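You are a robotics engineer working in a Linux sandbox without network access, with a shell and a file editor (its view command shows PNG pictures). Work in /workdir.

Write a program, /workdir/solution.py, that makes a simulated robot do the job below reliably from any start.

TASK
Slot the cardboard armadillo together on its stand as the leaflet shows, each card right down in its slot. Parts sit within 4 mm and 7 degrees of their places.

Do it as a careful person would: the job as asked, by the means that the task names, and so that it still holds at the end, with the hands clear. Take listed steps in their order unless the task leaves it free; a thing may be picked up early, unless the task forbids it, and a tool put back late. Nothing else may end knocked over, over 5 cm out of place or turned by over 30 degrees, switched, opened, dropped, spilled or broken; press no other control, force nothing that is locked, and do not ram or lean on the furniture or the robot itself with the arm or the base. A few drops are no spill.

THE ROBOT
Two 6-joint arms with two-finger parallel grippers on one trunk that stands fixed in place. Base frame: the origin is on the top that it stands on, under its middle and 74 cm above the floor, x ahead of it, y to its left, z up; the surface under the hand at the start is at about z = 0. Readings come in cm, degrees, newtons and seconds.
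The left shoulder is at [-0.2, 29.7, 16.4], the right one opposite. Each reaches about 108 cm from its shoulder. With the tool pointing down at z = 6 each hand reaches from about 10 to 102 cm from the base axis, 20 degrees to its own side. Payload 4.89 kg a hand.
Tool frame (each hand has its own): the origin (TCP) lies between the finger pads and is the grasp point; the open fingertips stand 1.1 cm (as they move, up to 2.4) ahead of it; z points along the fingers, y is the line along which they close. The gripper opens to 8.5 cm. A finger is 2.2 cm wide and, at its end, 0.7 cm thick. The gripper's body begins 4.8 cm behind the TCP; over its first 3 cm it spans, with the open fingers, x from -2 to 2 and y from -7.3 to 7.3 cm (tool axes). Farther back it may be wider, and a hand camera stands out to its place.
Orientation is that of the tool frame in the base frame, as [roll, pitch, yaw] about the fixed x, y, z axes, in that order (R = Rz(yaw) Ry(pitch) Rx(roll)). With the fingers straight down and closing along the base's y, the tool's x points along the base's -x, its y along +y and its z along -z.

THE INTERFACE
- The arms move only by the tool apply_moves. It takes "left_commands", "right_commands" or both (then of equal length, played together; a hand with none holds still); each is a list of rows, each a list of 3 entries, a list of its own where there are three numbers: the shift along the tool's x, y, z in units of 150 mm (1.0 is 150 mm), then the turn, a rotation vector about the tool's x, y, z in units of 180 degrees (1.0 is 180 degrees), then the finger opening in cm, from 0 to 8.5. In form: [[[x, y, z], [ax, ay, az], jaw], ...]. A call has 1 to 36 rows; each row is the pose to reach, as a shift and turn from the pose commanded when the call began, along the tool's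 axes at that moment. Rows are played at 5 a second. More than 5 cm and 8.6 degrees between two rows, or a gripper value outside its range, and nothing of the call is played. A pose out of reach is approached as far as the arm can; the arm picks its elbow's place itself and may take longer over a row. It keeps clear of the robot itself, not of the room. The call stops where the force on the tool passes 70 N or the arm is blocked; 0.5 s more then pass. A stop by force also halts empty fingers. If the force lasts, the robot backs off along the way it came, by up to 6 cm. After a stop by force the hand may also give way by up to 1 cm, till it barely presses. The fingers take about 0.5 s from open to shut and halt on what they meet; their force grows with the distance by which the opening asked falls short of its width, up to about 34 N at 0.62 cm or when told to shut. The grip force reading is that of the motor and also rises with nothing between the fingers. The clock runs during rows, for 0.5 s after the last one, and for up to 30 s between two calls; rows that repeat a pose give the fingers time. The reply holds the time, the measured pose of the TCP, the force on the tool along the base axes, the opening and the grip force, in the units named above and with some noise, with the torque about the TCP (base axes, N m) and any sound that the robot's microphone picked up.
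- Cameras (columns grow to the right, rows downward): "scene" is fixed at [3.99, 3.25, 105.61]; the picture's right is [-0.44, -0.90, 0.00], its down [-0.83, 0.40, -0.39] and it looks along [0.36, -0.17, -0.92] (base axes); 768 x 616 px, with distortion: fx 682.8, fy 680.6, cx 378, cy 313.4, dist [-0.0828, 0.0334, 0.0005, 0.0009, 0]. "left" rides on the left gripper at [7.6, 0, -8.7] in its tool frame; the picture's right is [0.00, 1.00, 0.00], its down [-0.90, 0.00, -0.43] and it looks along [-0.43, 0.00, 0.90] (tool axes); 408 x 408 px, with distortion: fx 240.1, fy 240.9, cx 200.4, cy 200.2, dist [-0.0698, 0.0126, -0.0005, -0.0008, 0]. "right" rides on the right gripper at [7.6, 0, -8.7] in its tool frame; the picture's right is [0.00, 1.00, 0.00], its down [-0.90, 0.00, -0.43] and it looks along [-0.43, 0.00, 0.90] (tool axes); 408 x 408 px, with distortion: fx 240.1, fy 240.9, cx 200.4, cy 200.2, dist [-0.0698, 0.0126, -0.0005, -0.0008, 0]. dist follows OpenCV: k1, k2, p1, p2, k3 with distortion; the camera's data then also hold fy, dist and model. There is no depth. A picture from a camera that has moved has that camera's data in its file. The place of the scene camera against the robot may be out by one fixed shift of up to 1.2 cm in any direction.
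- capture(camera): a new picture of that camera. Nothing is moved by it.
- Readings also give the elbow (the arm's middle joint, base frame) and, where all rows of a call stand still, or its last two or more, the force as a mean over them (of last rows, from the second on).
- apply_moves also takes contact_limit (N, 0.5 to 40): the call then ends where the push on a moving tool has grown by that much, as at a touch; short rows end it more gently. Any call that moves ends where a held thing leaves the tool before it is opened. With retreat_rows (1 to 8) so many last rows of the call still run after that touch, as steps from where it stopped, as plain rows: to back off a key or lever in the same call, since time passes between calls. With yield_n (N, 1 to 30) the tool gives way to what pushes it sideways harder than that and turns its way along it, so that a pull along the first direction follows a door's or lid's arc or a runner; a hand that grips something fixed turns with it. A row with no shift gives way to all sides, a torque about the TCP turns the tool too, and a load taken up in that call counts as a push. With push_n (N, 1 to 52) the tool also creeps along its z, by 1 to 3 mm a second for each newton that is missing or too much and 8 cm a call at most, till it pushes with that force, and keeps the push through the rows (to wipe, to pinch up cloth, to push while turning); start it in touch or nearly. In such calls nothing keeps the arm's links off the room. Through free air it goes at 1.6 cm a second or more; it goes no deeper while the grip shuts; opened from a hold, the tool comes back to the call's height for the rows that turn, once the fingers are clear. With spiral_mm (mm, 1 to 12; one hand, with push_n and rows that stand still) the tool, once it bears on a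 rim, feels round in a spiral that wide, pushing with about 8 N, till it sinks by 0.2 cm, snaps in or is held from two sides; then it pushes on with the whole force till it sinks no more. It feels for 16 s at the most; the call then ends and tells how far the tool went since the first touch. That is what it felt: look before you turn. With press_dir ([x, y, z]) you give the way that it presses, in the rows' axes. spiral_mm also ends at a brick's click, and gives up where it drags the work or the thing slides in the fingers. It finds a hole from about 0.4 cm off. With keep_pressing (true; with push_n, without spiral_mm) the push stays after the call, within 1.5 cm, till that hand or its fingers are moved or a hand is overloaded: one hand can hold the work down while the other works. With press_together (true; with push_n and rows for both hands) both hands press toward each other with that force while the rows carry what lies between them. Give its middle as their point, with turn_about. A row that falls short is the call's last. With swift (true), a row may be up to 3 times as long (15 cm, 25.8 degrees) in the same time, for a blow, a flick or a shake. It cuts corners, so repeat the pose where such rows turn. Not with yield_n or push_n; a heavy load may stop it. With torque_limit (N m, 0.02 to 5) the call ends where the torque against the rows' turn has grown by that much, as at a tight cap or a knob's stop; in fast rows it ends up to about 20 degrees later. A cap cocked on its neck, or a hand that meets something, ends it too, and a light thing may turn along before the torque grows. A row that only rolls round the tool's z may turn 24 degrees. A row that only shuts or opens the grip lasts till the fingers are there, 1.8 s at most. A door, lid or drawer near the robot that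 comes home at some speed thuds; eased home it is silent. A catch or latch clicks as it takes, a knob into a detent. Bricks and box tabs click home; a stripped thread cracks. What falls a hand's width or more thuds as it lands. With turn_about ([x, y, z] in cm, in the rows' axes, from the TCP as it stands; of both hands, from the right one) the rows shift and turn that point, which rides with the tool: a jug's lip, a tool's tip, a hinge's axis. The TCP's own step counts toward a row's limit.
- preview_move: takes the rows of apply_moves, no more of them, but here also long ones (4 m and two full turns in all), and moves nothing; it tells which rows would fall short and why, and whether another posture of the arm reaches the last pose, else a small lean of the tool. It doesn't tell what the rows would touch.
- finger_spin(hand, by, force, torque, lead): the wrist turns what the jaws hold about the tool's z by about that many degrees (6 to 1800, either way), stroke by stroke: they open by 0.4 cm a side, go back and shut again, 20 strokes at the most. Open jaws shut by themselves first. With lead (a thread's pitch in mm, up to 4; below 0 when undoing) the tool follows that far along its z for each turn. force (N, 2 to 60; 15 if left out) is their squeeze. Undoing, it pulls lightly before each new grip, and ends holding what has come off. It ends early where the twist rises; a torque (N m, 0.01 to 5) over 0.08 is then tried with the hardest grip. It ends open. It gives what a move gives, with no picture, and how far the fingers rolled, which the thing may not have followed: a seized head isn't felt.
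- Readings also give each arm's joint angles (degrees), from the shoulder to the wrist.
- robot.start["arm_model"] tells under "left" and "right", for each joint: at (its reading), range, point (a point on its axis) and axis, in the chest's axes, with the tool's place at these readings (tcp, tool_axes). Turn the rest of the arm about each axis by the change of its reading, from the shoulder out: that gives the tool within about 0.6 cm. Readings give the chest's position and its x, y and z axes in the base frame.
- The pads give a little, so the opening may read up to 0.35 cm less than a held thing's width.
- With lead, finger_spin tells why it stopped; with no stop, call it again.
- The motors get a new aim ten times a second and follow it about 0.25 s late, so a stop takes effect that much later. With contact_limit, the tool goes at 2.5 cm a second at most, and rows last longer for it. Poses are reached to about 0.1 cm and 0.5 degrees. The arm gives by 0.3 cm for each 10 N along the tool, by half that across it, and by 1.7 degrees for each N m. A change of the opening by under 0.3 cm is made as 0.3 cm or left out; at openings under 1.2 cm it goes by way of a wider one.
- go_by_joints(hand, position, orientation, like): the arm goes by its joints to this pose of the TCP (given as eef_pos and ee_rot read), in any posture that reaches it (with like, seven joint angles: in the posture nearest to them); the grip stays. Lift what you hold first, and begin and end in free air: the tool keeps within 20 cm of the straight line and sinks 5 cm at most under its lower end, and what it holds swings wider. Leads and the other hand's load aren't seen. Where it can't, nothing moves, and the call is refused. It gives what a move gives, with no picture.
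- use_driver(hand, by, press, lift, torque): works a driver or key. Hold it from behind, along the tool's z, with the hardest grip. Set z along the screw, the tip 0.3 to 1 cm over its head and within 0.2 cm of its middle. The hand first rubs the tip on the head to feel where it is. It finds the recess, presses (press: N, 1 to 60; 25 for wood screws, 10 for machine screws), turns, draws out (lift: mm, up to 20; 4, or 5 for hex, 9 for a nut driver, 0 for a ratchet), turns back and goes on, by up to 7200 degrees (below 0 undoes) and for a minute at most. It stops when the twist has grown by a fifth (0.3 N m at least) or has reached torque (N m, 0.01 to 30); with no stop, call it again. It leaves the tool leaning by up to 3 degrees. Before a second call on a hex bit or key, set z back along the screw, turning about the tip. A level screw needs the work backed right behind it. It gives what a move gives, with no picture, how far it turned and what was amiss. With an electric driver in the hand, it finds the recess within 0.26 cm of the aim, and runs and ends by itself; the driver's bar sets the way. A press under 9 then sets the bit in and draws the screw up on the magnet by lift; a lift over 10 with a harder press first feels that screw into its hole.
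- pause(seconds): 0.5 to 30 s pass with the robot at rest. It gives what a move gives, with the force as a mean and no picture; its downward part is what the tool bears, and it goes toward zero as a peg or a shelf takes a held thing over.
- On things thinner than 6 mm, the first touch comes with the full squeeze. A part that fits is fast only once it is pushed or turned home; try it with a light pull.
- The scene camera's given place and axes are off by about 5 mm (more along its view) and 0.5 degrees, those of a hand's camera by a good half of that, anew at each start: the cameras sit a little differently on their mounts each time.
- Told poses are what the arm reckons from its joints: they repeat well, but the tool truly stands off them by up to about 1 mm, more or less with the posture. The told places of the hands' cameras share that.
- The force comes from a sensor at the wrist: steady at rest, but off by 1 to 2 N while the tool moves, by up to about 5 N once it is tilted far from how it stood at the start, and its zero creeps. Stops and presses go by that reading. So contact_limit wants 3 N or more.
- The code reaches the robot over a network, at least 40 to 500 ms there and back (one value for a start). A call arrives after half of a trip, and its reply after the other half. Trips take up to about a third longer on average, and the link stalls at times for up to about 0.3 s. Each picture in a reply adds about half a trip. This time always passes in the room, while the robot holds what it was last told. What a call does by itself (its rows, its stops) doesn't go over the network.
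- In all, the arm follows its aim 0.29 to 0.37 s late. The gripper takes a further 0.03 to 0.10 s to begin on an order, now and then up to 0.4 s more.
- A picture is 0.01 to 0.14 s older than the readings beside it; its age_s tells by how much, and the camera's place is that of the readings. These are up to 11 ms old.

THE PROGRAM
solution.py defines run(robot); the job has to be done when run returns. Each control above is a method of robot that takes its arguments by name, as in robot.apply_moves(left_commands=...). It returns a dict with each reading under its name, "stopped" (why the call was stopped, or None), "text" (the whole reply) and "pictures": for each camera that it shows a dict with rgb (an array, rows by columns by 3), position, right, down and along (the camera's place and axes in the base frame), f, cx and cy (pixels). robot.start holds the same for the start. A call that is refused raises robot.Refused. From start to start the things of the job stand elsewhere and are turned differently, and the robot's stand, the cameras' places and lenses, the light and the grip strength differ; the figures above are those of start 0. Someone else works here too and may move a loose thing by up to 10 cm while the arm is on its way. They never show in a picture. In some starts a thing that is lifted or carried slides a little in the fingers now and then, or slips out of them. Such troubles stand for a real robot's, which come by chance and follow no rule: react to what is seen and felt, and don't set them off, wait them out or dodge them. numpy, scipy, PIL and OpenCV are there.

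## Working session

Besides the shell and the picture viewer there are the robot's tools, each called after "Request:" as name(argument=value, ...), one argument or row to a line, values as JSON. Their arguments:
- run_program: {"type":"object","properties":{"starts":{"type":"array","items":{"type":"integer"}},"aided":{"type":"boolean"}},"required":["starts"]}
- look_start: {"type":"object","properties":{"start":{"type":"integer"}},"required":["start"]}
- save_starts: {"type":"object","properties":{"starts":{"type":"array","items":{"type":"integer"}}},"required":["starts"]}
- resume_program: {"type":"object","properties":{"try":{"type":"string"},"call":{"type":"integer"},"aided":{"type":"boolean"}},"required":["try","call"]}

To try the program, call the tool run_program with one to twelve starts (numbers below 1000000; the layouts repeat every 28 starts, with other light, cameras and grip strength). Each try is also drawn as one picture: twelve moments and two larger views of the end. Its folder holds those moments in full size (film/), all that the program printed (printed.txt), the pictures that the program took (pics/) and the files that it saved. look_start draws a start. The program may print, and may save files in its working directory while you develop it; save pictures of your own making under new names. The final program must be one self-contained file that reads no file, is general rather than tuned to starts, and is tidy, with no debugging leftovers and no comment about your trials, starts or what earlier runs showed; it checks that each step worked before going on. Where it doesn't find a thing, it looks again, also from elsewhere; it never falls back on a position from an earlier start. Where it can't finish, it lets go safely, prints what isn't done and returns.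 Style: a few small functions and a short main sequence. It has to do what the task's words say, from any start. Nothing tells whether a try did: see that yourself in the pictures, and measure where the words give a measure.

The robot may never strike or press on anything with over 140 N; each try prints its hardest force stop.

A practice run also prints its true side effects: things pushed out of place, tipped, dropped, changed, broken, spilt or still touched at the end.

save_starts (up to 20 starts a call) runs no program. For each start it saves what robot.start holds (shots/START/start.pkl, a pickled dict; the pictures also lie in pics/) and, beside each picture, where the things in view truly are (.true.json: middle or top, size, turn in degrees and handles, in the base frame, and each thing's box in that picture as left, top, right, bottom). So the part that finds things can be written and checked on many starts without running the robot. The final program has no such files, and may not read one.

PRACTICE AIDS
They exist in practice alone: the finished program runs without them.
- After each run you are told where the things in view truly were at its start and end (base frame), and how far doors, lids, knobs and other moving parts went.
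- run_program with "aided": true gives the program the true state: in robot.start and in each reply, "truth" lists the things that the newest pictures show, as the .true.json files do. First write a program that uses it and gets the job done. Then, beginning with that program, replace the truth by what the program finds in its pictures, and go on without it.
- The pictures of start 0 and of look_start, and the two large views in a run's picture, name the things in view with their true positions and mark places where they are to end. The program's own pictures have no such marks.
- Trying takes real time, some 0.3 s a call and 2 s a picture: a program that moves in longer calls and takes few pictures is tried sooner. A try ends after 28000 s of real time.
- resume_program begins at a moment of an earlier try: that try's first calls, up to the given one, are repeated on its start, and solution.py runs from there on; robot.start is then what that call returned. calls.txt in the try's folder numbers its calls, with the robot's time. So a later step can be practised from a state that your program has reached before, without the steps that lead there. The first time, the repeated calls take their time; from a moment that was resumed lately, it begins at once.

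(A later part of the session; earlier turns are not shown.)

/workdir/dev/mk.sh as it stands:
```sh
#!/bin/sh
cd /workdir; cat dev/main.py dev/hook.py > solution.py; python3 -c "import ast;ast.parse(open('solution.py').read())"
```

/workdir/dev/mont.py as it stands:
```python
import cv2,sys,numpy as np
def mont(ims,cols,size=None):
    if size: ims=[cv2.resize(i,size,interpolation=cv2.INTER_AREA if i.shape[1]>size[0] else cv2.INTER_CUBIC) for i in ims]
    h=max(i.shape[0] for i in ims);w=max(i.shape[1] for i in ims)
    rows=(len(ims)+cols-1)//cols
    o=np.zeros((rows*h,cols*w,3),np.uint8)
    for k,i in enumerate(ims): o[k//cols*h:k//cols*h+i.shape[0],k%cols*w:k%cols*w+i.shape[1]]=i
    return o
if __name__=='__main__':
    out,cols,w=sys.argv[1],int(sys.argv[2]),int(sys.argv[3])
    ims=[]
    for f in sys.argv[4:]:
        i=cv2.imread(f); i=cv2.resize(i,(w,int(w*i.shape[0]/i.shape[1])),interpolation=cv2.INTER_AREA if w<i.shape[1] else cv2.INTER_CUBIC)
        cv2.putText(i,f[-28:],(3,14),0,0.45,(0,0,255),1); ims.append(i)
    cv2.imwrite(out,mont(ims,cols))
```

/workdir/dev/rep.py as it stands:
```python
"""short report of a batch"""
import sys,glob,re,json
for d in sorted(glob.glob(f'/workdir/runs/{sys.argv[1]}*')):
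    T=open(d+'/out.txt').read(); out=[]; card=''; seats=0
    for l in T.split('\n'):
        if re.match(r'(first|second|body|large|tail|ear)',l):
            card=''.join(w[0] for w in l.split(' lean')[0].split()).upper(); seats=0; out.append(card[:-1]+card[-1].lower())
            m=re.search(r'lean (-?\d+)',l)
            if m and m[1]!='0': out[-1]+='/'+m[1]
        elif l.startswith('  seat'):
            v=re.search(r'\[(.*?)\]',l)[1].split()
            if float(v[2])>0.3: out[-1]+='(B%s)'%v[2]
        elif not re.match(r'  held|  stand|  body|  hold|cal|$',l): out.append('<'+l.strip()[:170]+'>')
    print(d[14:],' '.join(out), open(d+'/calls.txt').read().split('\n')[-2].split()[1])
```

```bash
cd /workdir && ls && ls dev && cat dev/main.py
```

```text
dev
pics
runs
shots
solution.py
start0
view
arm.py
avg.py
base.py
hook.py
main.py
mk.sh
mont.py
rep.py
see.py
show.py
slides.py
t_cal.py
t_col.py
t_edge.py
t_stand.py
vis.py
"""Slots the cardboard armadillo together. Lengths are in cm, angles in degrees, poses are 4x4 matrices."""
import copy
from collections import namedtuple

import cv2
import numpy as np
from numpy.linalg import inv, norm
from scipy.optimize import least_squares
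from scipy.spatial.transform import Rotation as Rot


class Failed(Exception):
    pass


# ---------------------------------------------------------------- geometry

def frame(at=(0, 0, 0), turn=(0, 0, 0)):
    pose = np.eye(4)
    pose[:3, :3] = Rot.from_rotvec(np.array(turn, float), degrees=True).as_matrix()
    pose[:3, 3] = at
    return pose


def place(pose, points):
    return points @ pose[:3, :3].T + pose[:3, 3]


def moved(pose, dofs, amounts):
    full = np.zeros(6)
    full[list(dofs)] = amounts
    return pose @ frame(full[:3], full[3:])


def raised(pose, by):
    return frame((0, 0, by)) @ pose


def at_height(pose, z):
    return raised(pose, z - pose[2, 3])


def upright(at, yaw=0.0, lean=0.0, roll=0.0):
    """Tool pose pointing down; its camera looks toward yaw, and the fingers tip that way by lean."""
    return frame(at, (0, 0, yaw)) @ frame(turn=(roll, 0, 0)) @ frame(turn=(0, 180 - lean, 0))


def heading(pose, centre=0.0):
    return (np.degrees(np.arctan2(-pose[0, 1], pose[1, 1])) - centre + 180) % 360 - 180 + centre


HALF_TURN = frame(turn=(0, 0, 180))
FLAT, IN_PLANE = (0, 1, 5), (0, 2, 4)


# ---------------------------------------------------------------- the kit

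class Shape:
    """A flat outline with a thickness, kept as points with outward normals."""

    def __init__(self, corners, axes, thickness, step, holes=()):
        plane = np.eye(3)[list(axes)]
        self.half = np.cross(*plane) * thickness / 2
        points, normals, rims = [], [], []
        for k, ring in enumerate(map(np.array, (corners, *holes))):
            for a, b in zip(ring, np.roll(ring, -1, 0)):
                n = round(norm(b - a) / step)
                points += [(a + (i + 0.5) / n * (b - a)) @ plane for i in range(n)]
                normals += [np.array([b[1] - a[1], a[0] - b[0]]) @ plane / norm(b - a)] * n
                rims += [k > 0] * n
        self.points, self.normals, self.rims = map(np.array, (points, normals, rims))

    def part(self, keep):
        part = copy.copy(self)
        part.points, part.normals, part.rims = self.points[keep], self.normals[keep], self.rims[keep]
        return part

    def outline(self, pose, eye):
        """The silhouette as seen from eye: of each edge the near or the far rim."""
        sight = place(inv(pose), eye) - self.points
        wall_seen = ((sight * self.normals).sum(1) > 0) & ~self.rims
        return self.points + self.half * (np.sign(sight @ self.half) * np.where(wall_seen, -1, 1))[:, None]


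def box(w, h, x=0.0, y=0.0):
    return [(x - w / 2, y - h / 2), (x + w / 2, y - h / 2), (x + w / 2, y + h / 2), (x - w / 2, y + h / 2)]


def mirrored(right):
    return Shape(right + [(-u, z) for u, z in right[::-1]], (0, 2), 0.5, 0.25)


def slotted(slot, flank):
    return mirrored([(0.3, slot), (0.3, 0)] + flank)


def dome(width, height, slot):
    arc = [(width / 2 * np.cos(a), 1.2 + (height - 1.2) * np.sin(a)) for a in np.radians(np.arange(0, 90, 11))]
    return slotted(slot, [(width / 2 - 0.28, 0)] + arc)


def notch(s, right, floor, left):
    return [(s + 0.45, right), (s + 0.3, right - 0.4), (s + 0.3, floor), (s - 0.3, floor), (s - 0.3, left - 0.4), (s - 0.45, left)]


STAND = Shape(box(19, 11), (0, 1), 2.4, 0.5, [box(0.6, 6, x)[::-1] for x in (-3.9, 3.9)])
BOARDS = {'body': Shape(box(31, 18), (0, 1), 0.6, 1.0), 'band': Shape(box(28, 20), (0, 1), 0.6, 1.0)}
LEG = mirrored([(0.05, 2.9), (0.8, 2.55), (1.2, 1.8), (1.2, 0), (2.9, 0), (2.9, 3.9), (2.4, 6), (1.6, 6.8), (0.3, 6.8), (0.3, 5)])
BODY = Shape([(-14.9, 0.1), (-11, 0.7), (-8.4, 0), (-4.2, 0), (-4.2, 1.4), (-3.6, 1.4), (-3.6, 0), (3.6, 0), (3.6, 1.4), (4.2, 1.4),
              (4.2, 0), (8.8, 0), (11.1, 1.1), (14.4, 0.75), (14.8, 1.15), (12.6, 2.97), *notch(10.4, 4.05, 2.7, 4.2), (9.5, 4.3),
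              *notch(7.8, 5.25, 3.7, 5.7), (6.3, 6.2), *notch(5.2, 6.4, 4.8, 6.7), *notch(2.6, 7.05, 5.4, 7.2), *notch(0, 7.35, 5.6, 7.35),
              *notch(-2.6, 7.2, 5.4, 7.05), *notch(-5.2, 6.7, 4.8, 6.4), (-6.3, 6.2), *notch(-7.8, 5.7, 3.7, 5.25), (-8.5, 5.0),
              (-9.4, 3.7), *notch(-10.4, 3.55, 2.1, 3.25), (-13.3, 1.9)], (0, 2), 0.5, 0.25)
LARGE_SILVER, LARGE_GOLD = dome(10.4, 8.7, 5.2), dome(9.2, 8.3, 4.8)
SMALL_SILVER, SMALL_GOLD = dome(7.8, 7.5, 4.0), dome(6.2, 6.2, 2.7)
TAIL = slotted(1.45, [(1.1, 0), (1.85, 0.9), (2.2, 2.1), (1.9, 3.4), (1.1, 4.2), (0.1, 4.6)])
EARS = slotted(1.45, [(1.5, 0), (1.95, 1.35), (1.75, 3.2), (2.4, 4.75), (2.2, 6.55), (1.1, 5.35), (0.1, 4.5)])
PADS = Shape(box(2.2, 3.6, 0, 0.6), (0, 2), 1.9, 0.15)
PADS = PADS.part(PADS.points[:, 2] > -1.1)
TIP = 2.4

# holder: place on its board; bite: where the fingertips sit on the card; s, z: its foot's place along and over the stand
Card = namedtuple('Card', 'name shape board holder bite s z')


def steps(head_left):
    """The cards in the leaflet's order; s counts toward the head."""
    left = 1 if head_left else -1
    return [Card('first leg card', LEG, 'body', (6, -5.5), (0, 4.4), 3.9, 1.0),
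            Card('second leg card', LEG, 'body', (6, 0), (0, 4.4), -3.9, 1.0),
            Card('body card', BODY, 'body', (0, 6), (0, 4.8), 0, 4.6),
            Card('large silver band', LARGE_SILVER, 'band', (-7, -2.4), (1.8, 6.0), 0, 5.0),
            Card('first large gold band', LARGE_GOLD, 'band', (7, -2.4), (1.8, 5.7), 2.6, 5.2),
            Card('second large gold band', LARGE_GOLD, 'band', (-7, -7.2), (1.8, 5.7), -2.6, 5.2),
            Card('first small silver band', SMALL_SILVER, 'band', (-7, 7.2), (1.8, 5.0), 5.2 * left, 5.4),
            Card('second small silver band', SMALL_SILVER, 'band', (-7, 2.4), (1.8, 5.0), -5.2 * left, 5.4),
            Card('first small gold band', SMALL_GOLD, 'band', (7, 7.2), (1.8, 4.0), 7.8 * left, 5.6),
            Card('second small gold band', SMALL_GOLD, 'band', (7, 2.4), (1.8, 4.0), -7.8 * left, 5.6),
            Card('tail ring', TAIL, 'body', (-6, -5.5), (1.7, 2.9), -10.4, 5.25),
            Card('ear card', EARS, 'body', (-6, 0), (1.7, 3.0), 10.4, 5.85)]


# ---------------------------------------------------------------- seeing

class View:
    """A picture with its camera, and masks of the colours that matter."""

    def __init__(self, pic, fix):
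        self.pic = pic
        axes = Rot.from_matrix(np.column_stack([pic['right'], pic['down'], pic['along']]))
        self.told = frame(pic['position'], axes.as_rotvec(degrees=True))
        self.pose = self.told @ fix
        self.rgb = cv2.GaussianBlur(pic['rgb'].astype(np.float32), (0, 0), 0.7)
        tint = np.log((self.rgb[..., ::2] + 12) / (self.rgb[..., 1:2] + 12))
        green = (tint[..., 0] < -0.15) & (tint[..., 1] < 0.08)
        tint -= np.median(tint[green], 0) if green.mean() > 0.02 else (-0.39, -0.09)
        self.mat = np.float32(norm(tint, axis=2) < 0.16)
        self.blue = np.float32(norm(tint - (0.15, 0.36), axis=2) < 0.16)
        self.warm = np.float32(tint[..., 0] > 0.27)
        self.ground = np.maximum(self.mat, self.blue)

    def project(self, points, camera=None):
        q = place(inv(self.pose if camera is None else camera), points)
        x, y = np.moveaxis(np.clip(q[..., :2] / np.maximum(q[..., 2:], 1e-3), -1.5, 1.5), -1, 0)
        k1, k2, p1, p2, k3 = self.pic['dist']
        r = x * x + y * y
        g = 1 + r * (k1 + r * (k2 + r * k3))
        return np.stack([self.pic['f'] * (x * g + 2 * p1 * x * y + p2 * (r + 2 * x * x)) + self.pic['cx'],
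                         self.pic['fy'] * (y * g + 2 * p2 * x * y + p1 * (r + 2 * y * y)) + self.pic['cy']], -1)


def sample(image, pixels):
    return cv2.remap(image, pixels.astype(np.float32), None, cv2.INTER_LINEAR,
                     borderMode=cv2.BORDER_CONSTANT, borderValue=(np.nan,) * 4)


def search(view, shape, pose, masks, dofs, span, step, swing, tick):
    """The pose on a grid that best has masks[0] inside the outline and masks[1] outside."""
    shifts = np.arange(-round(span / step), round(span / step) + 1) * step
    grid = np.zeros((len(shifts) ** 2, 3))
    grid[:, dofs[:2]] = np.dstack(np.meshgrid(shifts, shifts)).reshape(-1, 2)
    grid = grid[np.argsort(norm(grid, axis=1))]
    every = max(1, len(shape.points) // 70)
    best = -1, pose
    for angle in sorted(np.arange(-round(swing / tick), round(swing / tick) + 1) * tick, key=abs):
        turn = frame(turn=np.eye(3)[dofs[2] - 3] * angle)
        points = shape.outline(pose @ turn, view.pose[:3, 3])
        inner, outer = (sample(mask, view.project(place(pose, place(turn, (points + shape.normals * d)[::every]) + grid[:, None])))
                        for mask, d in zip(masks, (-step, step)))
        score = np.nan_to_num(inner * outer).mean(1)
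        if score.max() > best[0]:
            best = score.max(), pose @ frame(grid[score.argmax()]) @ turn
    return best


def match(view, shape, pose, reach):
    """Outline points, the strongest edge within reach pixels of each, its direction and its weight."""
    points = shape.outline(pose, view.pose[:3, 3])
    pixels = view.project(place(pose, points))
    ahead, out = (view.project(place(pose, points + d * 0.01)) - pixels for d in (np.cross(shape.normals, shape.half), shape.normals))
    normals = ahead[:, ::-1] * (1, -1) / (norm(ahead, axis=1)[:, None] + 1e-12)
    normals *= np.sign((normals * out).sum(1))[:, None]
    offsets = np.arange(-reach - 1, reach + 1.1, 0.5)
    profile = sample(view.rgb, pixels[:, None] + offsets[:, None] * normals[:, None])
    slope = np.nan_to_num(norm(profile[:, 2:] - profile[:, :-2], axis=2))
    before, here, after = slope[:, :-2], slope[:, 1:-1], slope[:, 2:]
    peaks = here * ((here >= before) & (here > after)) / (1 + (offsets[2:-2] / reach) ** 2)
    i = np.flatnonzero(peaks.max(1) > 4)
    k = peaks.argmax(1)[i]
    offset = offsets[2:-2][k] + 0.25 * (after[i, k] - before[i, k]) / (2 * here[i, k] - before[i, k] - after[i, k])
    return points[i], pixels[i] + offset[:, None] * normals[i], normals[i], np.minimum(here[i, k] / 20, 1)


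def misses(view, found, pose, camera=None):
    points, pixels, normals, _ = found
    return ((pixels - view.project(place(pose, points), camera)) * normals).sum(1)


def refine(view, shape, pose, dofs, reaches=(5, 3, 2), stiff=0.3):
    """Fits the outline to the picture's edges; gives the pose and the share of the outline that is matched."""
    for reach in reaches:
        found = match(view, shape, pose, reach)
        fit = least_squares(lambda x: np.r_[misses(view, found, moved(pose, dofs, x)) * found[3], x * stiff],
                            np.zeros(len(dofs)), loss='cauchy', f_scale=reach / 5)
        pose = moved(pose, dofs, fit.x)
    return pose, (np.abs(misses(view, found, pose)) < 1).sum() / len(shape.points)


def locate(view, shape, guess, inside, span, swing, need=0.3):
    """Pose of a thing that lies flat on the mat, or None."""
    masks = getattr(view, inside), view.mat
    _, pose = search(view, shape, guess, masks, FLAT, span, 1.0, swing, 6)
    score, pose = search(view, shape, pose, masks, FLAT, 1.5, 0.3, 6, 1.5)
    pose, share = refine(view, shape, pose, FLAT)
    return pose if score > need and share > need else None


def calibrate(views, stand):
    """The camera's true place on its hand and the stand's pose, from several views of the stand."""
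    poses = [search(view, STAND, stand, (view.warm, view.mat), FLAT, 2, 0.3, 3, 1.5)[1] for view in views]
    poses = [refine(view, STAND, pose, range(6))[0] for view, pose in zip(views, poses)]
    x = np.zeros(10)
    for scale in (1.5, 0.6, 0.35):
        found = [match(view, STAND, pose, 2) for view, pose in zip(views, poses)]

        def residuals(x):
            fix, pose = frame(x[:3], x[3:6]), moved(stand, FLAT, x[6:9])
            return np.concatenate([(misses(v, f, pose, v.told @ fix) - x[9]) * f[3] for v, f in zip(views, found)] + [x[:6] * 0.5])

        fit = least_squares(residuals, x, loss='cauchy', f_scale=scale)
        x, poses = fit.x, [moved(stand, FLAT, fit.x[6:9])] * len(views)
        for view in views:
            view.pose = view.told @ frame(x[:3], x[3:6])
    print('cal', x.round(2), np.median(np.abs(fit.fun)).round(2))
    return frame(x[:3], x[3:6]), poses[0]


# ---------------------------------------------------------------- moving

class Hand:
    reading = None

    def __init__(self, robot, name, side):
        self.robot, self.name, self.side = robot, name, side
        self.jaw, self.fix, self.centre = 8.5, np.eye(4), -35 * side
        self.home = upright((42, 44 * side, 34))

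    def read(self, what):
        return Hand.reading[f'{self.name}_{what}']

    @property
    def pose(self):
        return frame(self.read('eef_pos'), Rot.from_euler('xyz', self.read('ee_rot'), degrees=True).as_rotvec(degrees=True))

    def twist(self, pose):
        return abs(heading(pose, self.centre) - self.centre)

    def path(self, start, goal, step):
        """Poses along a straight line; the wrist turns the way round that its joint allows."""
        yaws = [heading(pose, self.centre) for pose in (start, goal)]
        tilts = [frame(turn=(0, 0, -yaw)) @ pose for yaw, pose in zip(yaws, (start, goal))]
        tilt = Rot.from_matrix((inv(tilts[0]) @ tilts[1])[:3, :3]).as_rotvec(degrees=True)
        shift, yaw = goal[:3, 3] - start[:3, 3], yaws[1] - yaws[0]
        n = int(max(norm(shift) / step, (abs(yaw) + norm(tilt)) / 8)) + 1
        return [frame(shift * t) @ start @ frame(turn=start[2, :3] * yaw * t) @ frame(turn=tilt * t) for t in np.arange(1, n + 1) / n]

    def rows(self, poses):
        steps = [inv(self.pose) @ pose for pose in poses]
        return {self.name + '_commands': [[(s[:3, 3] / 15).tolist(), (Rot.from_matrix(s[:3, :3]).as_rotvec() / np.pi).tolist(), self.jaw]
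                                          for s in steps]}

    def reaches(self, *poses):
        return 'fall short' not in self.robot.preview_move(**self.rows(poses))['text']

    def move(self, *goals, step=4.0, **limits):
        """Goes through the poses; False if a touch ended it."""
        poses = [self.pose]
        for goal in goals:
            poses += self.path(poses[-1], goal, step)
        poses = poses[1:] + poses[-1:]
        for k in range(0, len(poses), 36):
            Hand.reading = self.robot.apply_moves(**self.rows(poses[k:k + 36]), **limits)
            if Hand.reading['stopped']:
                return False
        if norm(self.pose[:3, 3] - goals[-1][:3, 3]) > 0.5 and not limits:
            print('SHORT', self.name, goals[-1][:3, 3].round(1), Hand.reading['text'][:200] if 'reach' in Hand.reading['text'] else '')
        return True

    def settle(self, goal, held):
        """Brings the held card's foot closely to its place. The arm ignores tiny steps, so each correction starts from above."""
        for k in range(4):
            self.move(raised(goal, 0.4), goal)
            if norm((self.pose @ held - goal @ held)[:2, 3]) < 0.025:
                break
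        return k

    def grip(self, opening):
        self.jaw = opening
        Hand.reading = self.robot.apply_moves(**{self.name + '_commands': [[[0, 0, 0], [0, 0, 0], opening]] * 3})

    def holds(self):
        return 0.3 < self.read('gripper_width') < 0.8

    def go_home(self):
        self.move(at_height(self.pose, max(self.pose[2, 3], 27)), self.home)

    def look(self):
        return View(self.robot.capture(camera=self.name)['pictures'][self.name], self.fix)


# ---------------------------------------------------------------- the job

class Job:
    def __init__(self, robot):
        Hand.reading = robot.start
        self.left, self.right = self.hands = Hand(robot, 'left', 1), Hand(robot, 'right', -1)
        self.stand = self.body = None
        self.boards = {}

    def other(self, hand):
        return self.right if hand is self.left else self.left

    def survey(self):
        for hand in self.hands:
            hand.move(at_height(hand.pose, 35), upright((33, (16, -26)[hand.side < 0], 35)))
        for hand, name, y in ((self.left, 'body', 20), (self.right, 'band', -32)):
            view = hand.look()
            self.boards[name] = locate(view, BOARDS[name], frame((33, y, 0.3)), 'blue', 20, 36)
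            stand = locate(view, STAND, frame((35, -6, 1.2)), 'warm', 24, 90)
            self.stand = stand if stand is not None else self.stand
        for hand in self.hands:
            self.other(hand).go_home()
            views = []
            for yaw, z, aside in ((0, 24, 9), (0, 24, -9), (-120, 24, 0), (-120, 14, 0), (-30, 14, 0), (60, 14, 0), (130, 14, 0)):
                hand.move(upright((*self.stand[:2, 3], z), hand.centre + yaw) @ frame((0, aside, 0)))
                views.append(hand.look())
            hand.fix, self.stand = calibrate(views, self.stand)
        self.right.go_home()

    def pick(self, hand, card):
        hand.jaw = 2.0
        board = self.boards[card.board]
        for _ in range(3):
            hand.move(upright(place(board, np.array([card.holder[0] + 2, card.holder[1], 25])), heading(board)))
            board, before = locate(hand.look(), BOARDS[card.board], board, 'blue', 12, 18), board
            if norm((board - before)[:3, 3]) < 2:
                break
        self.boards[card.board] = board
        rest = board @ frame((*card.holder, 0.3))
        for lean in (0, -15, -25, -35):
            grasp = rest @ upright((card.bite[0], 0, card.bite[1]), 0, lean) @ frame((0, 0, -TIP))
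            if hand.reaches(raised(grasp, 8), grasp):
                break
        hand.move(raised(grasp, 5))
        hand.move(grasp, contact_limit=8)
        hand.grip(0)
        held = inv(hand.pose) @ rest
        print(card.name, hand.name, 'lean', lean, 'w', hand.read('gripper_width'))
        hand.move(raised(grasp, 3), step=1.0)
        hand.move(at_height(grasp, 27))
        return held

    def inspect(self, hand, card, held):
        """The card's pose in the hand, as the other hand's camera sees it beside the finger pads."""
        eye = self.other(hand)
        hand.move(upright((38, 21 * hand.side, 27), -35 * hand.side, 0, -28 * hand.side))
        middle = place(hand.pose @ held, card.shape.points.mean(0))
        eye.jaw = 8.5
        eye.move(upright(middle, 55 * hand.side, 27) @ frame((1.0, 0, -9.4)))
        view = eye.look()
        eye.move(eye.home)
        tool, pads = refine(view, PADS, hand.pose, (0, 2), (3, 2))
        masks = 1 - view.ground, view.ground
        score, pose = search(view, card.shape, tool @ held, masks, IN_PLANE, 1.5, 0.2, 15, 2)
        pose, share = refine(view, card.shape, pose, IN_PLANE, (4, 2))
        d = inv(held) @ inv(tool) @ pose
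        print('  held pads %.2f' % pads, (inv(hand.pose) @ tool)[[0, 2], 3].round(2), 'score %.2f share %.2f' % (score, share), d[[0, 2], 3].round(2), round(np.degrees(d[0, 2]), 1))
        return inv(tool) @ pose

    def seats(self, card):
        if card.shape in (LEG, BODY):
            seat = self.stand @ frame((card.s, 0, card.z - 1.2), (0, 0, 90 * (card.shape is LEG)))
        else:
            seat = self.body @ frame((card.s, 0, card.z - 4.6), (0, 0, 90))
        return seat, seat @ HALF_TURN

    def sight(self, hand, card):
        view = hand.look()
        stand = locate(view, STAND, self.stand, 'warm', 12, 30, 0.2)
        if stand is None:
            raise Failed('stand not seen')
        d = inv(self.stand) @ stand
        print('  stand', d[:2, 3].round(2), round(heading(d), 2))
        if self.body is not None:
            part = BODY.part(BODY.points[:, 0] * np.sign(card.s) >= abs(card.s) - 2)
            guess = stand @ self.mount
            self.body, share = refine(view, part, guess, (1, 5), (3, 2), 1.0)
            d = inv(guess) @ self.body
            print('  body', hand.name, 'share %.2f' % share, (place(d, np.array([card.s, 0, 0])) - (card.s, 0, 0))[:2].round(2), round(heading(d), 2))
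        self.stand = stand

    def hold_body(self, hand, card):
        s = -12.9 * np.sign(card.s)
        end = self.stand @ self.mount @ frame((s, 0, 0.2), (0, 0, 180 * (s < 0)))
        grasp = end @ upright((0, 0, 0), 0, -18) @ frame((0, 0, -TIP))
        if hand.twist(grasp) > 125:
            grasp = end @ upright((0, 0, TIP), 180)
        hand.jaw = 2.0
        hand.move(at_height(grasp, 25), raised(grasp, 3.5))
        hand.move(grasp, contact_limit=6)
        hand.grip(0)
        print('  hold', hand.name, hand.read('gripper_width'), hand.read('contact_force'), round(heading(hand.pose)))

    def insert(self, hand, helper, card, held):
        k = int(np.argmin([hand.twist(seat @ inv(held)) for seat in self.seats(card)]))
        drop = 8.5 if card.shape is LEG else 6 if card.shape is BODY else 15 - card.z

        def goal():
            return self.seats(card)[k] @ inv(held)
        hand.move(at_height(goal(), 27), raised(goal(), drop))
        self.sight(hand, card)
        if helper:
            self.hold_body(helper, card)
            self.sight(hand, card)
        entry = 1.7 if card.shape is LEG else 3.6 if card.shape is BODY else {0: 7.3, 2.6: 7, 5.2: 6.2, 7.8: 5, 10.4: 3.5}[abs(card.s)]
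        slack = 0.06 if card.shape is LEG else 0.15
        for x, y in ((0, 0), (0, 1), (0, -1), (1.5, 0), (-1.5, 0), (0, 2), (0, -2)):
            aim = self.seats(card)[k] @ frame((x * slack, y * slack, 0)) @ inv(held)
            n = hand.settle(raised(aim, entry), held)
            f0 = np.array(hand.read('contact_force'))
            hand.move(raised(aim, -0.4), step=0.3, contact_limit=6)
            d = inv(self.seats(card)[k]) @ hand.pose @ held
            print('  seat', n, d[:3, 3].round(2), 'F', (hand.read('contact_force') - f0).round(1), bool(Hand.reading['stopped']))
            if d[2, 3] < 0.3:
                break
            entry = d[2, 3] + 0.2
        else:
            raise Failed(card.name)
        if card.shape is BODY:
            self.body = self.seats(card)[k]
            self.mount = inv(self.stand) @ self.body
        hand.grip(1.3)
        hand.move(raised(hand.pose, 4), step=1.5)
        hand.move(at_height(hand.pose, 24))

    def fit(self, card):
        if self.body is None:
            hand = self.left
        elif abs(card.s) < 3.9:
            hand = self.right
        else:
            hand = self.left if card.s * self.body[1, 0] > 0 else self.right
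        helper = self.other(hand) if abs(card.s) > 4 else None
        held = self.inspect(hand, card, self.pick(hand, card))
        self.insert(hand, helper, card, held)
        if helper:
            helper.grip(2.0)
        hand.go_home()
        if helper:
            helper.go_home()


def run(robot):
    job = Job(robot)
    try:
        job.survey()
        for card in steps(True)[:3]:
            job.fit(card)
        for card in steps(job.body[1, 0] > 0)[3:]:
            job.fit(card)
    except Failed as trouble:
        print('not done:', trouble)
```

```bash
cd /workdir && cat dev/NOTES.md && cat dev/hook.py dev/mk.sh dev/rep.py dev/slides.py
```

```text
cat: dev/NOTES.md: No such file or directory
```

```bash
cd /workdir; cat dev/hook.py dev/mk.sh dev/rep.py dev/slides.py; ls runs; ls runs/017*
```

```text
# ======== development hook (not part of the solution)
import pickle as _pk, traceback as _tb, builtins as _bi, sys as _sys
_LOG = []
_out = open('out.txt', 'w')
def print(*a, **k):
    _bi.print(*a, file=_out, flush=True); _LOG.append(('print', ' '.join(map(str, a))))
class _Tap:
    def __init__(s, r): s._r = r; s.start = r.start; s.Refused = r.Refused; _LOG.append(('start', r.start))
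    def __getattr__(s, n):
        f = getattr(s._r, n)
        def g(**k):
            r = f(**k); fr = _sys._getframe(1); st = []
            while fr and len(st) < 7: st.append(fr.f_code.co_name); fr = fr.f_back
            _LOG.append(('call', n, k, r, st))
            if r.get('stopped') and 'contact_limit' not in k: print('   STOP', r['stopped'][:200])
            if n == 'apply_moves':
                extra = [l for l in r['text'].split('\n') if any(w in l for w in ('sound', 'reach', 'heard', 'left the', 'slip'))]
                if extra: print('   NOTE', st[1:3], extra[0][:220])
            return r
        return g
def _wrap(name):
    f = globals()[name]
    def g(view, shape, pose, *a, **k):
        r = f(view, shape, pose, *a, **k)
        _LOG.append(('fit', name, _sys._getframe(1).f_code.co_name, view.pic, view.pose, (shape.points, shape.normals, shape.rims, shape.half), pose, r))
        return r
    globals()[name] = g
_wrap('refine')
_run = run
def run(robot):
    try: _run(_Tap(robot))
    except Exception: print(_tb.format_exc()[-1500:]); _bi.print('CRASH')
    finally: _pk.dump(_LOG, open('log.pkl', 'wb'))
#!/bin/sh
cd /workdir; cat dev/main.py dev/hook.py > solution.py; python3 -c "import ast;ast.parse(open('solution.py').read())"
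"""short report of a batch"""
import sys,glob,re,json
for d in sorted(glob.glob(f'/workdir/runs/{sys.argv[1]}*')):
    T=open(d+'/out.txt').read(); out=[]; card=''; seats=0
    for l in T.split('\n'):
        if re.match(r'(first|second|body|large|tail|ear)',l):
            card=''.join(w[0] for w in l.split(' lean')[0].split()).upper(); seats=0; out.append(card[:-1]+card[-1].lower())
            m=re.search(r'lean (-?\d+)',l)
            if m and m[1]!='0': out[-1]+='/'+m[1]
        elif l.startswith('  seat'):
            v=re.search(r'\[(.*?)\]',l)[1].split()
            if float(v[2])>0.3: out[-1]+='(B%s)'%v[2]
        elif not re.match(r'  held|  stand|  body|  hold|cal|$',l): out.append('<'+l.strip()[:170]+'>')
    print(d[14:],' '.join(out), open(d+'/calls.txt').read().split('\n')[-2].split()[1])
"""in-hand pose of carried cards from the truth; things that jump"""
import sys; sys.path.insert(0,'/workdir/dev')
from show import *
def tool(r,h): return frame(r[h+'_eef_pos'],Rot.from_euler('xyz',r[h+'_ee_rot'],degrees=True).as_rotvec(degrees=True))
for d in sorted(glob.glob(f'/workdir/runs/{sys.argv[1]}*')):
    L=pickle.load(open(d+'/log.pkl','rb')); ref={}; n=0; last={}; out=[]
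    for e in L:
        if e[0]!='call': continue
        n+=1; r=e[3]
        if e[1]!='apply_moves' or 'truth' not in r: continue
        for t in r['truth']:
            if t['name'] in('slotted stand','band board','body board','armadillo leaflet') :
                c=np.array(t['centre'][:2]+[t['yaw']/5]); 
                if t['name'] in last and norm(c-last[t['name']])>0.5: out.append('%d %s MOVED %s %s'%(n,t['name'],c-last[t['name']],e[4][:3]))
                last[t['name']]=c
        for h in('left','right'):
            if r[h+'_grasp_force']<10 or r[h+'_gripper_width']>0.9: ref.pop(h,None); continue
            T=tool(r,h); C=[(place(inv(T),np.array(t['centre'])),t) for t in r['truth'] if 'size' in t and min(t['size'])==0.5]
            C=[c for c in C if abs(c[0][1])<0.4 and abs(c[0][0])<5 and -1<c[0][2]<9]
            if r[h+'_gripper_width']<0.3 and h in ref: out.append('%d %s LOST %s'%(n,ref.pop(h)[1],e[4][:3])); continue
            if not C: continue
            p,t=C[0]
            if h in ref and ref[h][1]==t['name'] and norm(p-ref[h][0])>0.22: out.append('%d %s SLID %s t=%.0f %s'%(n,t['name'],p-ref[h][0],r['time'],e[4][:3]))
            ref[h]=p,t['name']
    print(d[14:],*out,sep='\n   ')
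002_start1
004_start1
005_start1
006_start1
007_start1
008_start1
009_start10
009_start15
009_start16
009_start21
009_start3
009_start5
010_start0
010_start11
010_start12
010_start14
010_start15
010_start20
010_start21
010_start24
010_start26
010_start4
010_start7
010_start9
011_start1
012_start2
013_start2
014_start2
015_start16
015_start2
015_start7
015_start9
016_start7
017_start0
017_start10
017_start13
017_start16
017_start19
017_start21
017_start3
017_start4
017_start5
017_start7
runs/017_start0:
calls.txt
film
film.png
log.pkl
out.txt
pics
printed.txt
solution.py

runs/017_start10:
calls.txt
film
film.png
log.pkl
out.txt
pics
printed.txt
solution.py

runs/017_start13:
calls.txt
film
film.png
log.pkl
out.txt
pics
printed.txt
solution.py

runs/017_start16:
calls.txt
film
film.png
log.pkl
out.txt
pics
printed.txt
solution.py

runs/017_start19:
calls.txt
film
film.png
log.pkl
out.txt
pics
printed.txt
solution.py

runs/017_start21:
calls.txt
film
film.png
log.pkl
out.txt
pics
printed.txt
solution.py

runs/017_start3:
calls.txt
film
film.png
log.pkl
out.txt
pics
printed.txt
solution.py

runs/017_start4:
calls.txt
film
film.png
log.pkl
out.txt
pics
printed.txt
solution.py

runs/017_start5:
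calls.txt
film
film.png
log.pkl
out.txt
pics
printed.txt
solution.py

runs/017_start7:
calls.txt
film
film.png
log.pkl
out.txt
pics
printed.txt
solution.py
```

```bash
cd /workdir && for s in 0 3 4 7 21 5 10; do echo == $s; head -32 runs/017_start$s/out.txt | cut -c1-170 | awk '/body card/{exit} {print}'; done; cat dev/show.py; cat dev/t_edge.py
```

```text
== 0
cal [-0.25  0.04 -0.48 -0.23  0.42 -0.24 -0.15 -0.01 -0.21 -0.1 ] 0.18
cal [-0.18 -0.09 -0.2   0.2   0.12  0.13 -0.04 -0.03 -0.02 -0.11] 0.2
first leg card left lean 0 w 0.53
  held pads 0.89 [0.03 0.09] score 0.60 share 0.87 [0.12 0.11] -0.1
  stand [ 0.04 -0.22] 0.13
  seat 3 [-0.11  0.02  1.36] F [ 0.9  1.5 -0.2] True
  seat 1 [-0.07  0.08  1.41] F [0.4 0.3 0.5] True
  seat 3 [-0.03 -0.04  1.5 ] F [ 1.  -0.4  1.2] True
  seat 2 [0.09 0.01 1.53] F [-0.2 -0.4  0.6] True
  seat 3 [-0.18  0.02  1.19] F [ 0.2  0.3 -0.2] True
  seat 2 [-0.01  0.1   1.42] F [-0.6  0.6  0.1] True
  seat 1 [ 0.   -0.11  1.51] F [ 0.4 -0.1  1.2] True
not done: first leg card
== 3
cal [ 0.25  0.02 -0.15  0.08  0.06  0.15 -0.04  0.35  0.25 -0.01] 0.15
cal [ 0.08 -0.03  0.04  0.22  0.38 -0.17 -0.06  0.03 -0.01 -0.23] 0.17
first leg card left lean 0 w 0.53
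  held pads 0.90 [-0.01  0.02] score 0.65 share 0.83 [0.06 0.08] 0.0
  stand [ 0.1  -0.25] -0.03
  seat 3 [ 0.09 -0.03  1.47] F [-0.3 -0.5  0.8] True
  seat 3 [0.05 0.03 1.48] F [0.  0.1 0. ] True
  seat 2 [ 0.   -0.03  1.45] F [ 0.2  0.1 -0.4] True
  seat 3 [0.08 0.05 1.47] F [ 0.1 -1.  -0.1] True
  seat 3 [-0.15 -0.05  1.28] F [ 0.3 -0.1 -0.5] True
  seat 3 [-0.1   0.17  1.47] F [0.3 0.3 0.7] True
  seat 3 [ 0.08 -0.15  1.46] F [1.  0.1 1.3] True
not done: first leg card
== 4
cal [-0.12 -0.12 -0.07  0.3   0.22  0.04 -0.25 -0.32  0.29 -0.24] 0.2
cal [ 0.13 -0.32 -0.06 -0.19  0.22 -0.08  0.03  0.03 -0.16 -0.11] 0.18
first leg card left lean 0 w 0.52
  held pads 0.90 [-0.03 -0.03] score 0.61 share 0.86 [0.16 0.06] -0.1
  stand [-0.05  0.21] 0.19
  seat 2 [-0.08 -0.02  1.28] F [-0.7 -0.9  0. ] True
  seat 3 [-0.07  0.02  1.3 ] F [-0.7 -0.6 -0.6] True
  seat 1 [-0.04 -0.08  1.29] F [-0.3  0.   0.4] True
  seat 3 [ 0.08 -0.03  1.45] F [ 0.3 -0.1  0.4] True
  seat 3 [-0.09 -0.    0.04] F [-0.3 -0.1  0.9] True
second leg card left lean 0 w 0.52
  held pads 0.85 [-0.07 -0.01] score 0.58 share 0.86 [0.15 0.03] -0.2
  stand [-0.    0.12] 0.35
  seat 3 [-0.1   0.02  1.28] F [-0.3 -0.4  0.2] True
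  seat 3 [-0.05  0.05  1.29] F [-0.6  0.2 -0.2] True
  seat 3 [-0.06 -0.04  1.33] F [-0.4 -0.4  0. ] True
  seat 1 [ 0.07 -0.02  1.54] F [-0.6  0.2  0.4] True
  seat 1 [-0.08 -0.03  1.52] F [ 0.2 -0.5  1.5] True
  seat 2 [0.03 0.11 1.54] F [ 0.1 -0.1  0.8] True
  seat 3 [ 0.02 -0.14  1.55] F [ 0.9 -0.5  1.5] True
not done: second leg card
== 7
cal [ 0.16  0.23 -0.5  -0.06  0.5  -0.2   0.12  0.05 -0.6  -0.1 ] 0.17
cal [-0.1   0.15  0.1   0.27  0.03  0.35  0.02 -0.03  0.04 -0.24] 0.19
first leg card left lean 0 w 0.51
  held pads 0.89 [0.02 0.05] score 0.43 share 0.83 [0.13 0.07] -0.1
  stand [-0.01 -0.2 ] 0.0
  seat 0 [-0.05 -0.    1.25] F [-0.7  0.4  0.4] True
  seat 2 [-0.09 -0.02  1.19] F [-0.1  1.1  0.4] True
  seat 1 [-0.05 -0.01  1.21] F [0.  1.2 0.6] True
  seat 3 [ 0.09 -0.08  1.4 ] F [-0.1  0.5 -1.2] True
  seat 3 [-0.11  0.01  1.1 ] F [ 0.3  0.4 -0.3] True
  seat 3 [0.03 0.13 1.44] F [-0.7  2.1 -8.5] True
  seat 3 [-0.08 -0.12  1.08] F [-0.3  0.1  0. ] True
not done: first leg card
== 21
cal [ 0.13 -0.31  0.3   0.22 -0.3  -0.16 -0.24  0.5  -0.22 -0.19] 0.19
cal [ 0.2  -0.08  0.7  -0.18  0.35  0.32  0.11  0.03  0.01 -0.11] 0.19
first leg card left lean 0 w 0.53
  held pads 0.82 [-0.06  0.05] score 0.65 share 0.83 [0.13 0.09] -0.2
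  stand [-0.11  0.22] 0.02
  seat 3 [-0.11 -0.    1.33] F [-2.6 -1.1  1.3] True
  seat 1 [-0.03  0.04  1.33] F [-0.5  0.2  0.7] True
  seat 3 [-0.04 -0.01  1.32] F [-1.5 -1.   1.4] True
  seat 3 [ 0.13 -0.11  1.46] F [ 0.  -0.1  0.1] True
  seat 3 [-0.09 -0.03  0.06] F [0.4 0.  0.7] True
second leg card left lean 0 w 0.53
  held pads 0.85 [-0.06  0.04] score 0.58 share 0.83 [0.06 0.07] -0.0
  stand [-0.01  0.11] 0.34
  seat 3 [-0.09 -0.05  1.32] F [-2.5 -1.   0.7] True
  seat 3 [0.05 0.05 1.43] F [-0.7  0.7  0. ] True
  seat 3 [-0.06 -0.05  1.35] F [-1.4 -1.2 -0.1] True
  seat 3 [0.14 0.01 1.43] F [0.1 0.  0.6] True
  seat 3 [-0.14 -0.05  1.19] F [-0.3 -0.2  0. ] True
  seat 3 [0.02 0.09 1.41] F [ 1.2  0.2 -3.1] True
  seat 2 [-0.03 -0.13  1.33] F [-0.2  0.2  0.6] True
not done: second leg card
== 5
cal [-0.26  0.09  0.15 -0.22  0.22 -0.43  0.07  0.5   0.05 -0.26] 0.21
cal [ 0.01  0.08  0.47 -0.21  0.56  0.28  0.05  0.02 -0.12  0.03] 0.19
first leg card left lean 0 w 0.5
  held pads 0.84 [-0.08 -0.07] score 0.46 share 0.83 [-0.01  0.08] -0.1
  stand [-0.07 -0.04] -0.03
  seat 3 [ 0.03 -0.    0.03] F [ 0.7 -0.4  1.1] True
second leg card left lean 0 w 0.5
  held pads 0.90 [-0.13 -0.04] score 0.41 share 0.83 [-0.01  0.07] -0.1
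  stand [0.04 0.03] 0.05
  seat 3 [-0.01  0.05  0.07] F [-0.4 -0.1  1.3] True
== 10
cal [ 0.26 -0.27 -0.17 -0.17  0.36  0.16  0.5   0.28  0.13 -0.17] 0.17
cal [ 0.25  0.15 -0.01 -0.08  0.28 -0.16  0.02 -0.08  0.11 -0.32] 0.18
first leg card left lean 0 w 0.52
  held pads 0.87 [-0.07 -0.01] score 0.75 share 0.83 [0.17 0.08] 0.1
  stand [-0.03  0.09] -0.17
  seat 3 [0.   0.05 0.09] F [0.5 0.4 0.3] True
second leg card left lean 0 w 0.52
  held pads 0.90 [-0.05 -0.  ] score 0.75 share 0.81 [0.19 0.06] -0.3
  stand [-0.04 -0.13] 0.86
  seat 3 [ 0.12 -0.05  1.46] F [-0.1 -0.5  1.1] True
  seat 3 [-0.04  0.09  0.11] F [-0.5  0.1  0.9] True
"""show.py RUN list | RUN idx... [-z zoom] : overlays of logged fits"""
import sys,pickle,glob,warnings
warnings.simplefilter('ignore')
sys.path.insert(0,'/workdir/dev')
from main import *
from mont import mont
np.set_printoptions(precision=2,suppress=True,linewidth=200)
def load(run): return pickle.load(open(glob.glob(f'/workdir/runs/{run}*')[0]+'/log.pkl','rb'))
def fits(L): return [e for e in L if e[0]=='fit']
def mkview(e):
    v=View(e[3],np.eye(4)); v.pose=e[4]; return v
def mkshape(e):
    s=copy.copy(STAND); s.points,s.normals,s.rims,s.half=e[5]; return s
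def overlay(v,sh,poses,size=500,crop=True,label=''):
    im=np.ascontiguousarray(v.pic['rgb'][...,::-1])
    px=[v.project(place(p,sh.outline(p,v.pose[:3,3]))) for p in poses]
    lo,hi=px[-1].min(0)-20,px[-1].max(0)+20
    lo=np.clip(lo,0,407);hi=np.clip(hi,0,407); c=(lo+hi)/2; w=max((hi-lo).max(),60)
    if not crop: c=np.array([203.5,203.5]); w=408
    k=size/w; M=np.array([[k,0,size/2-k*c[0]],[0,k,size/2-k*c[1]]])
    im=cv2.warpAffine(im,M,(size,size),flags=cv2.INTER_CUBIC)
    for q,col in zip(px[::-1],((0,0,255),(255,255,0))):
        for p in q@M[:,:2].T+M[:,2]:
            if np.abs(p).max()<5000: cv2.circle(im,(int(p[0]*8),int(p[1]*8)),8 if col[2] else 4,col,-1,cv2.LINE_AA,3)
    cv2.putText(im,label,(3,14),0,0.5,(255,255,255),1); return im
if __name__=='__main__':
    F=fits(load(sys.argv[1])); a=sys.argv[2:]
    if a[0]=='list':
        print(' '.join('%d:%s/%d=%.2f'%(i,e[2][:4],len(e[5][0]),e[7][1]) for i,e in enumerate(F)))
    else:
        crop='full' not in a; a=[int(x) for x in a if x!='full']
        ims=[overlay(mkview(F[i]),mkshape(F[i]),[F[i][6],F[i][7][0]],400 if len(a)>6 else 520,crop,'%d %s %.2f'%(i,F[i][2],F[i][7][1])) for i in a]
        cv2.imwrite('/workdir/view/a.png',mont(ims,4 if len(a)>6 else 3))
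import sys; sys.path.insert(0,'/workdir/dev')
from show import *
def tool(r,h): return frame(r[h+'_eef_pos'],Rot.from_euler('xyz',r[h+'_ee_rot'],degrees=True).as_rotvec(degrees=True))
ims=[]
for d in sorted(glob.glob(f'/workdir/runs/{sys.argv[1]}*')):
    L=pickle.load(open(d+'/log.pkl','rb')); print(d[14:], [e[1] for e in L if e[0]=='print'][0]); last=None; k=0
    for i,e in enumerate(L):
        if e[0]=='call' and e[1]=='apply_moves': last=e[3]
        if e[0]=='fit' and e[2]=='locate' and last['left_grasp_force']>10 and k<2:
            k+=1
            v=mkview(e); T=tool(last,'left')
            ys=np.arange(-0.8,0.8,0.01); zs=np.arange(5.2,3.2,-0.01)+1.5
            P=np.zeros((len(zs),len(ys),3)); P[...,0]=2.9; P[...,1]=ys; P[...,2]=zs[:,None]
            im=cv2.remap(v.pic['rgb'][...,::-1].copy(),v.project(place(T,P)).astype(np.float32),None,cv2.INTER_CUBIC)
            prof=im.astype(float).mean(0); g=norm(np.gradient(cv2.GaussianBlur(prof,(1,9),3),axis=0),axis=1)
            a,b=ys[:80][g[:80].argmax()],ys[80:][g[80:].argmax()]
            im[:,55]=im[:,105]=(0,0,255); ims.append(im)
            nxt=[x for x in L[i:i+14] if x[0]=='call' and x[1]=='apply_moves']
            S=e[7][0]
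            out=[]
            for x in nxt:
                t=inv(S)@tool(x[3],'left'); foot=place(t,np.array([0,0,6.8])); out.append('%.2f@%.1f'%(abs(foot[0])-3.9,foot[2]-1.2))
                if x[3]['stopped']: break
            print('   edges %.2f %.2f mid %.3f'%(a,b,(a+b)/2),'share %.2f'%e[7][1],'eye y %.2f'%place(inv(T),v.pose[:3,3])[1],out, 'ydir',(inv(S)@T)[0,1].round(),'yaw %.1f'%(heading(inv(S)@T)%180-90))
cv2.imwrite('/workdir/view/a.png',mont(ims,len(ims)))
```

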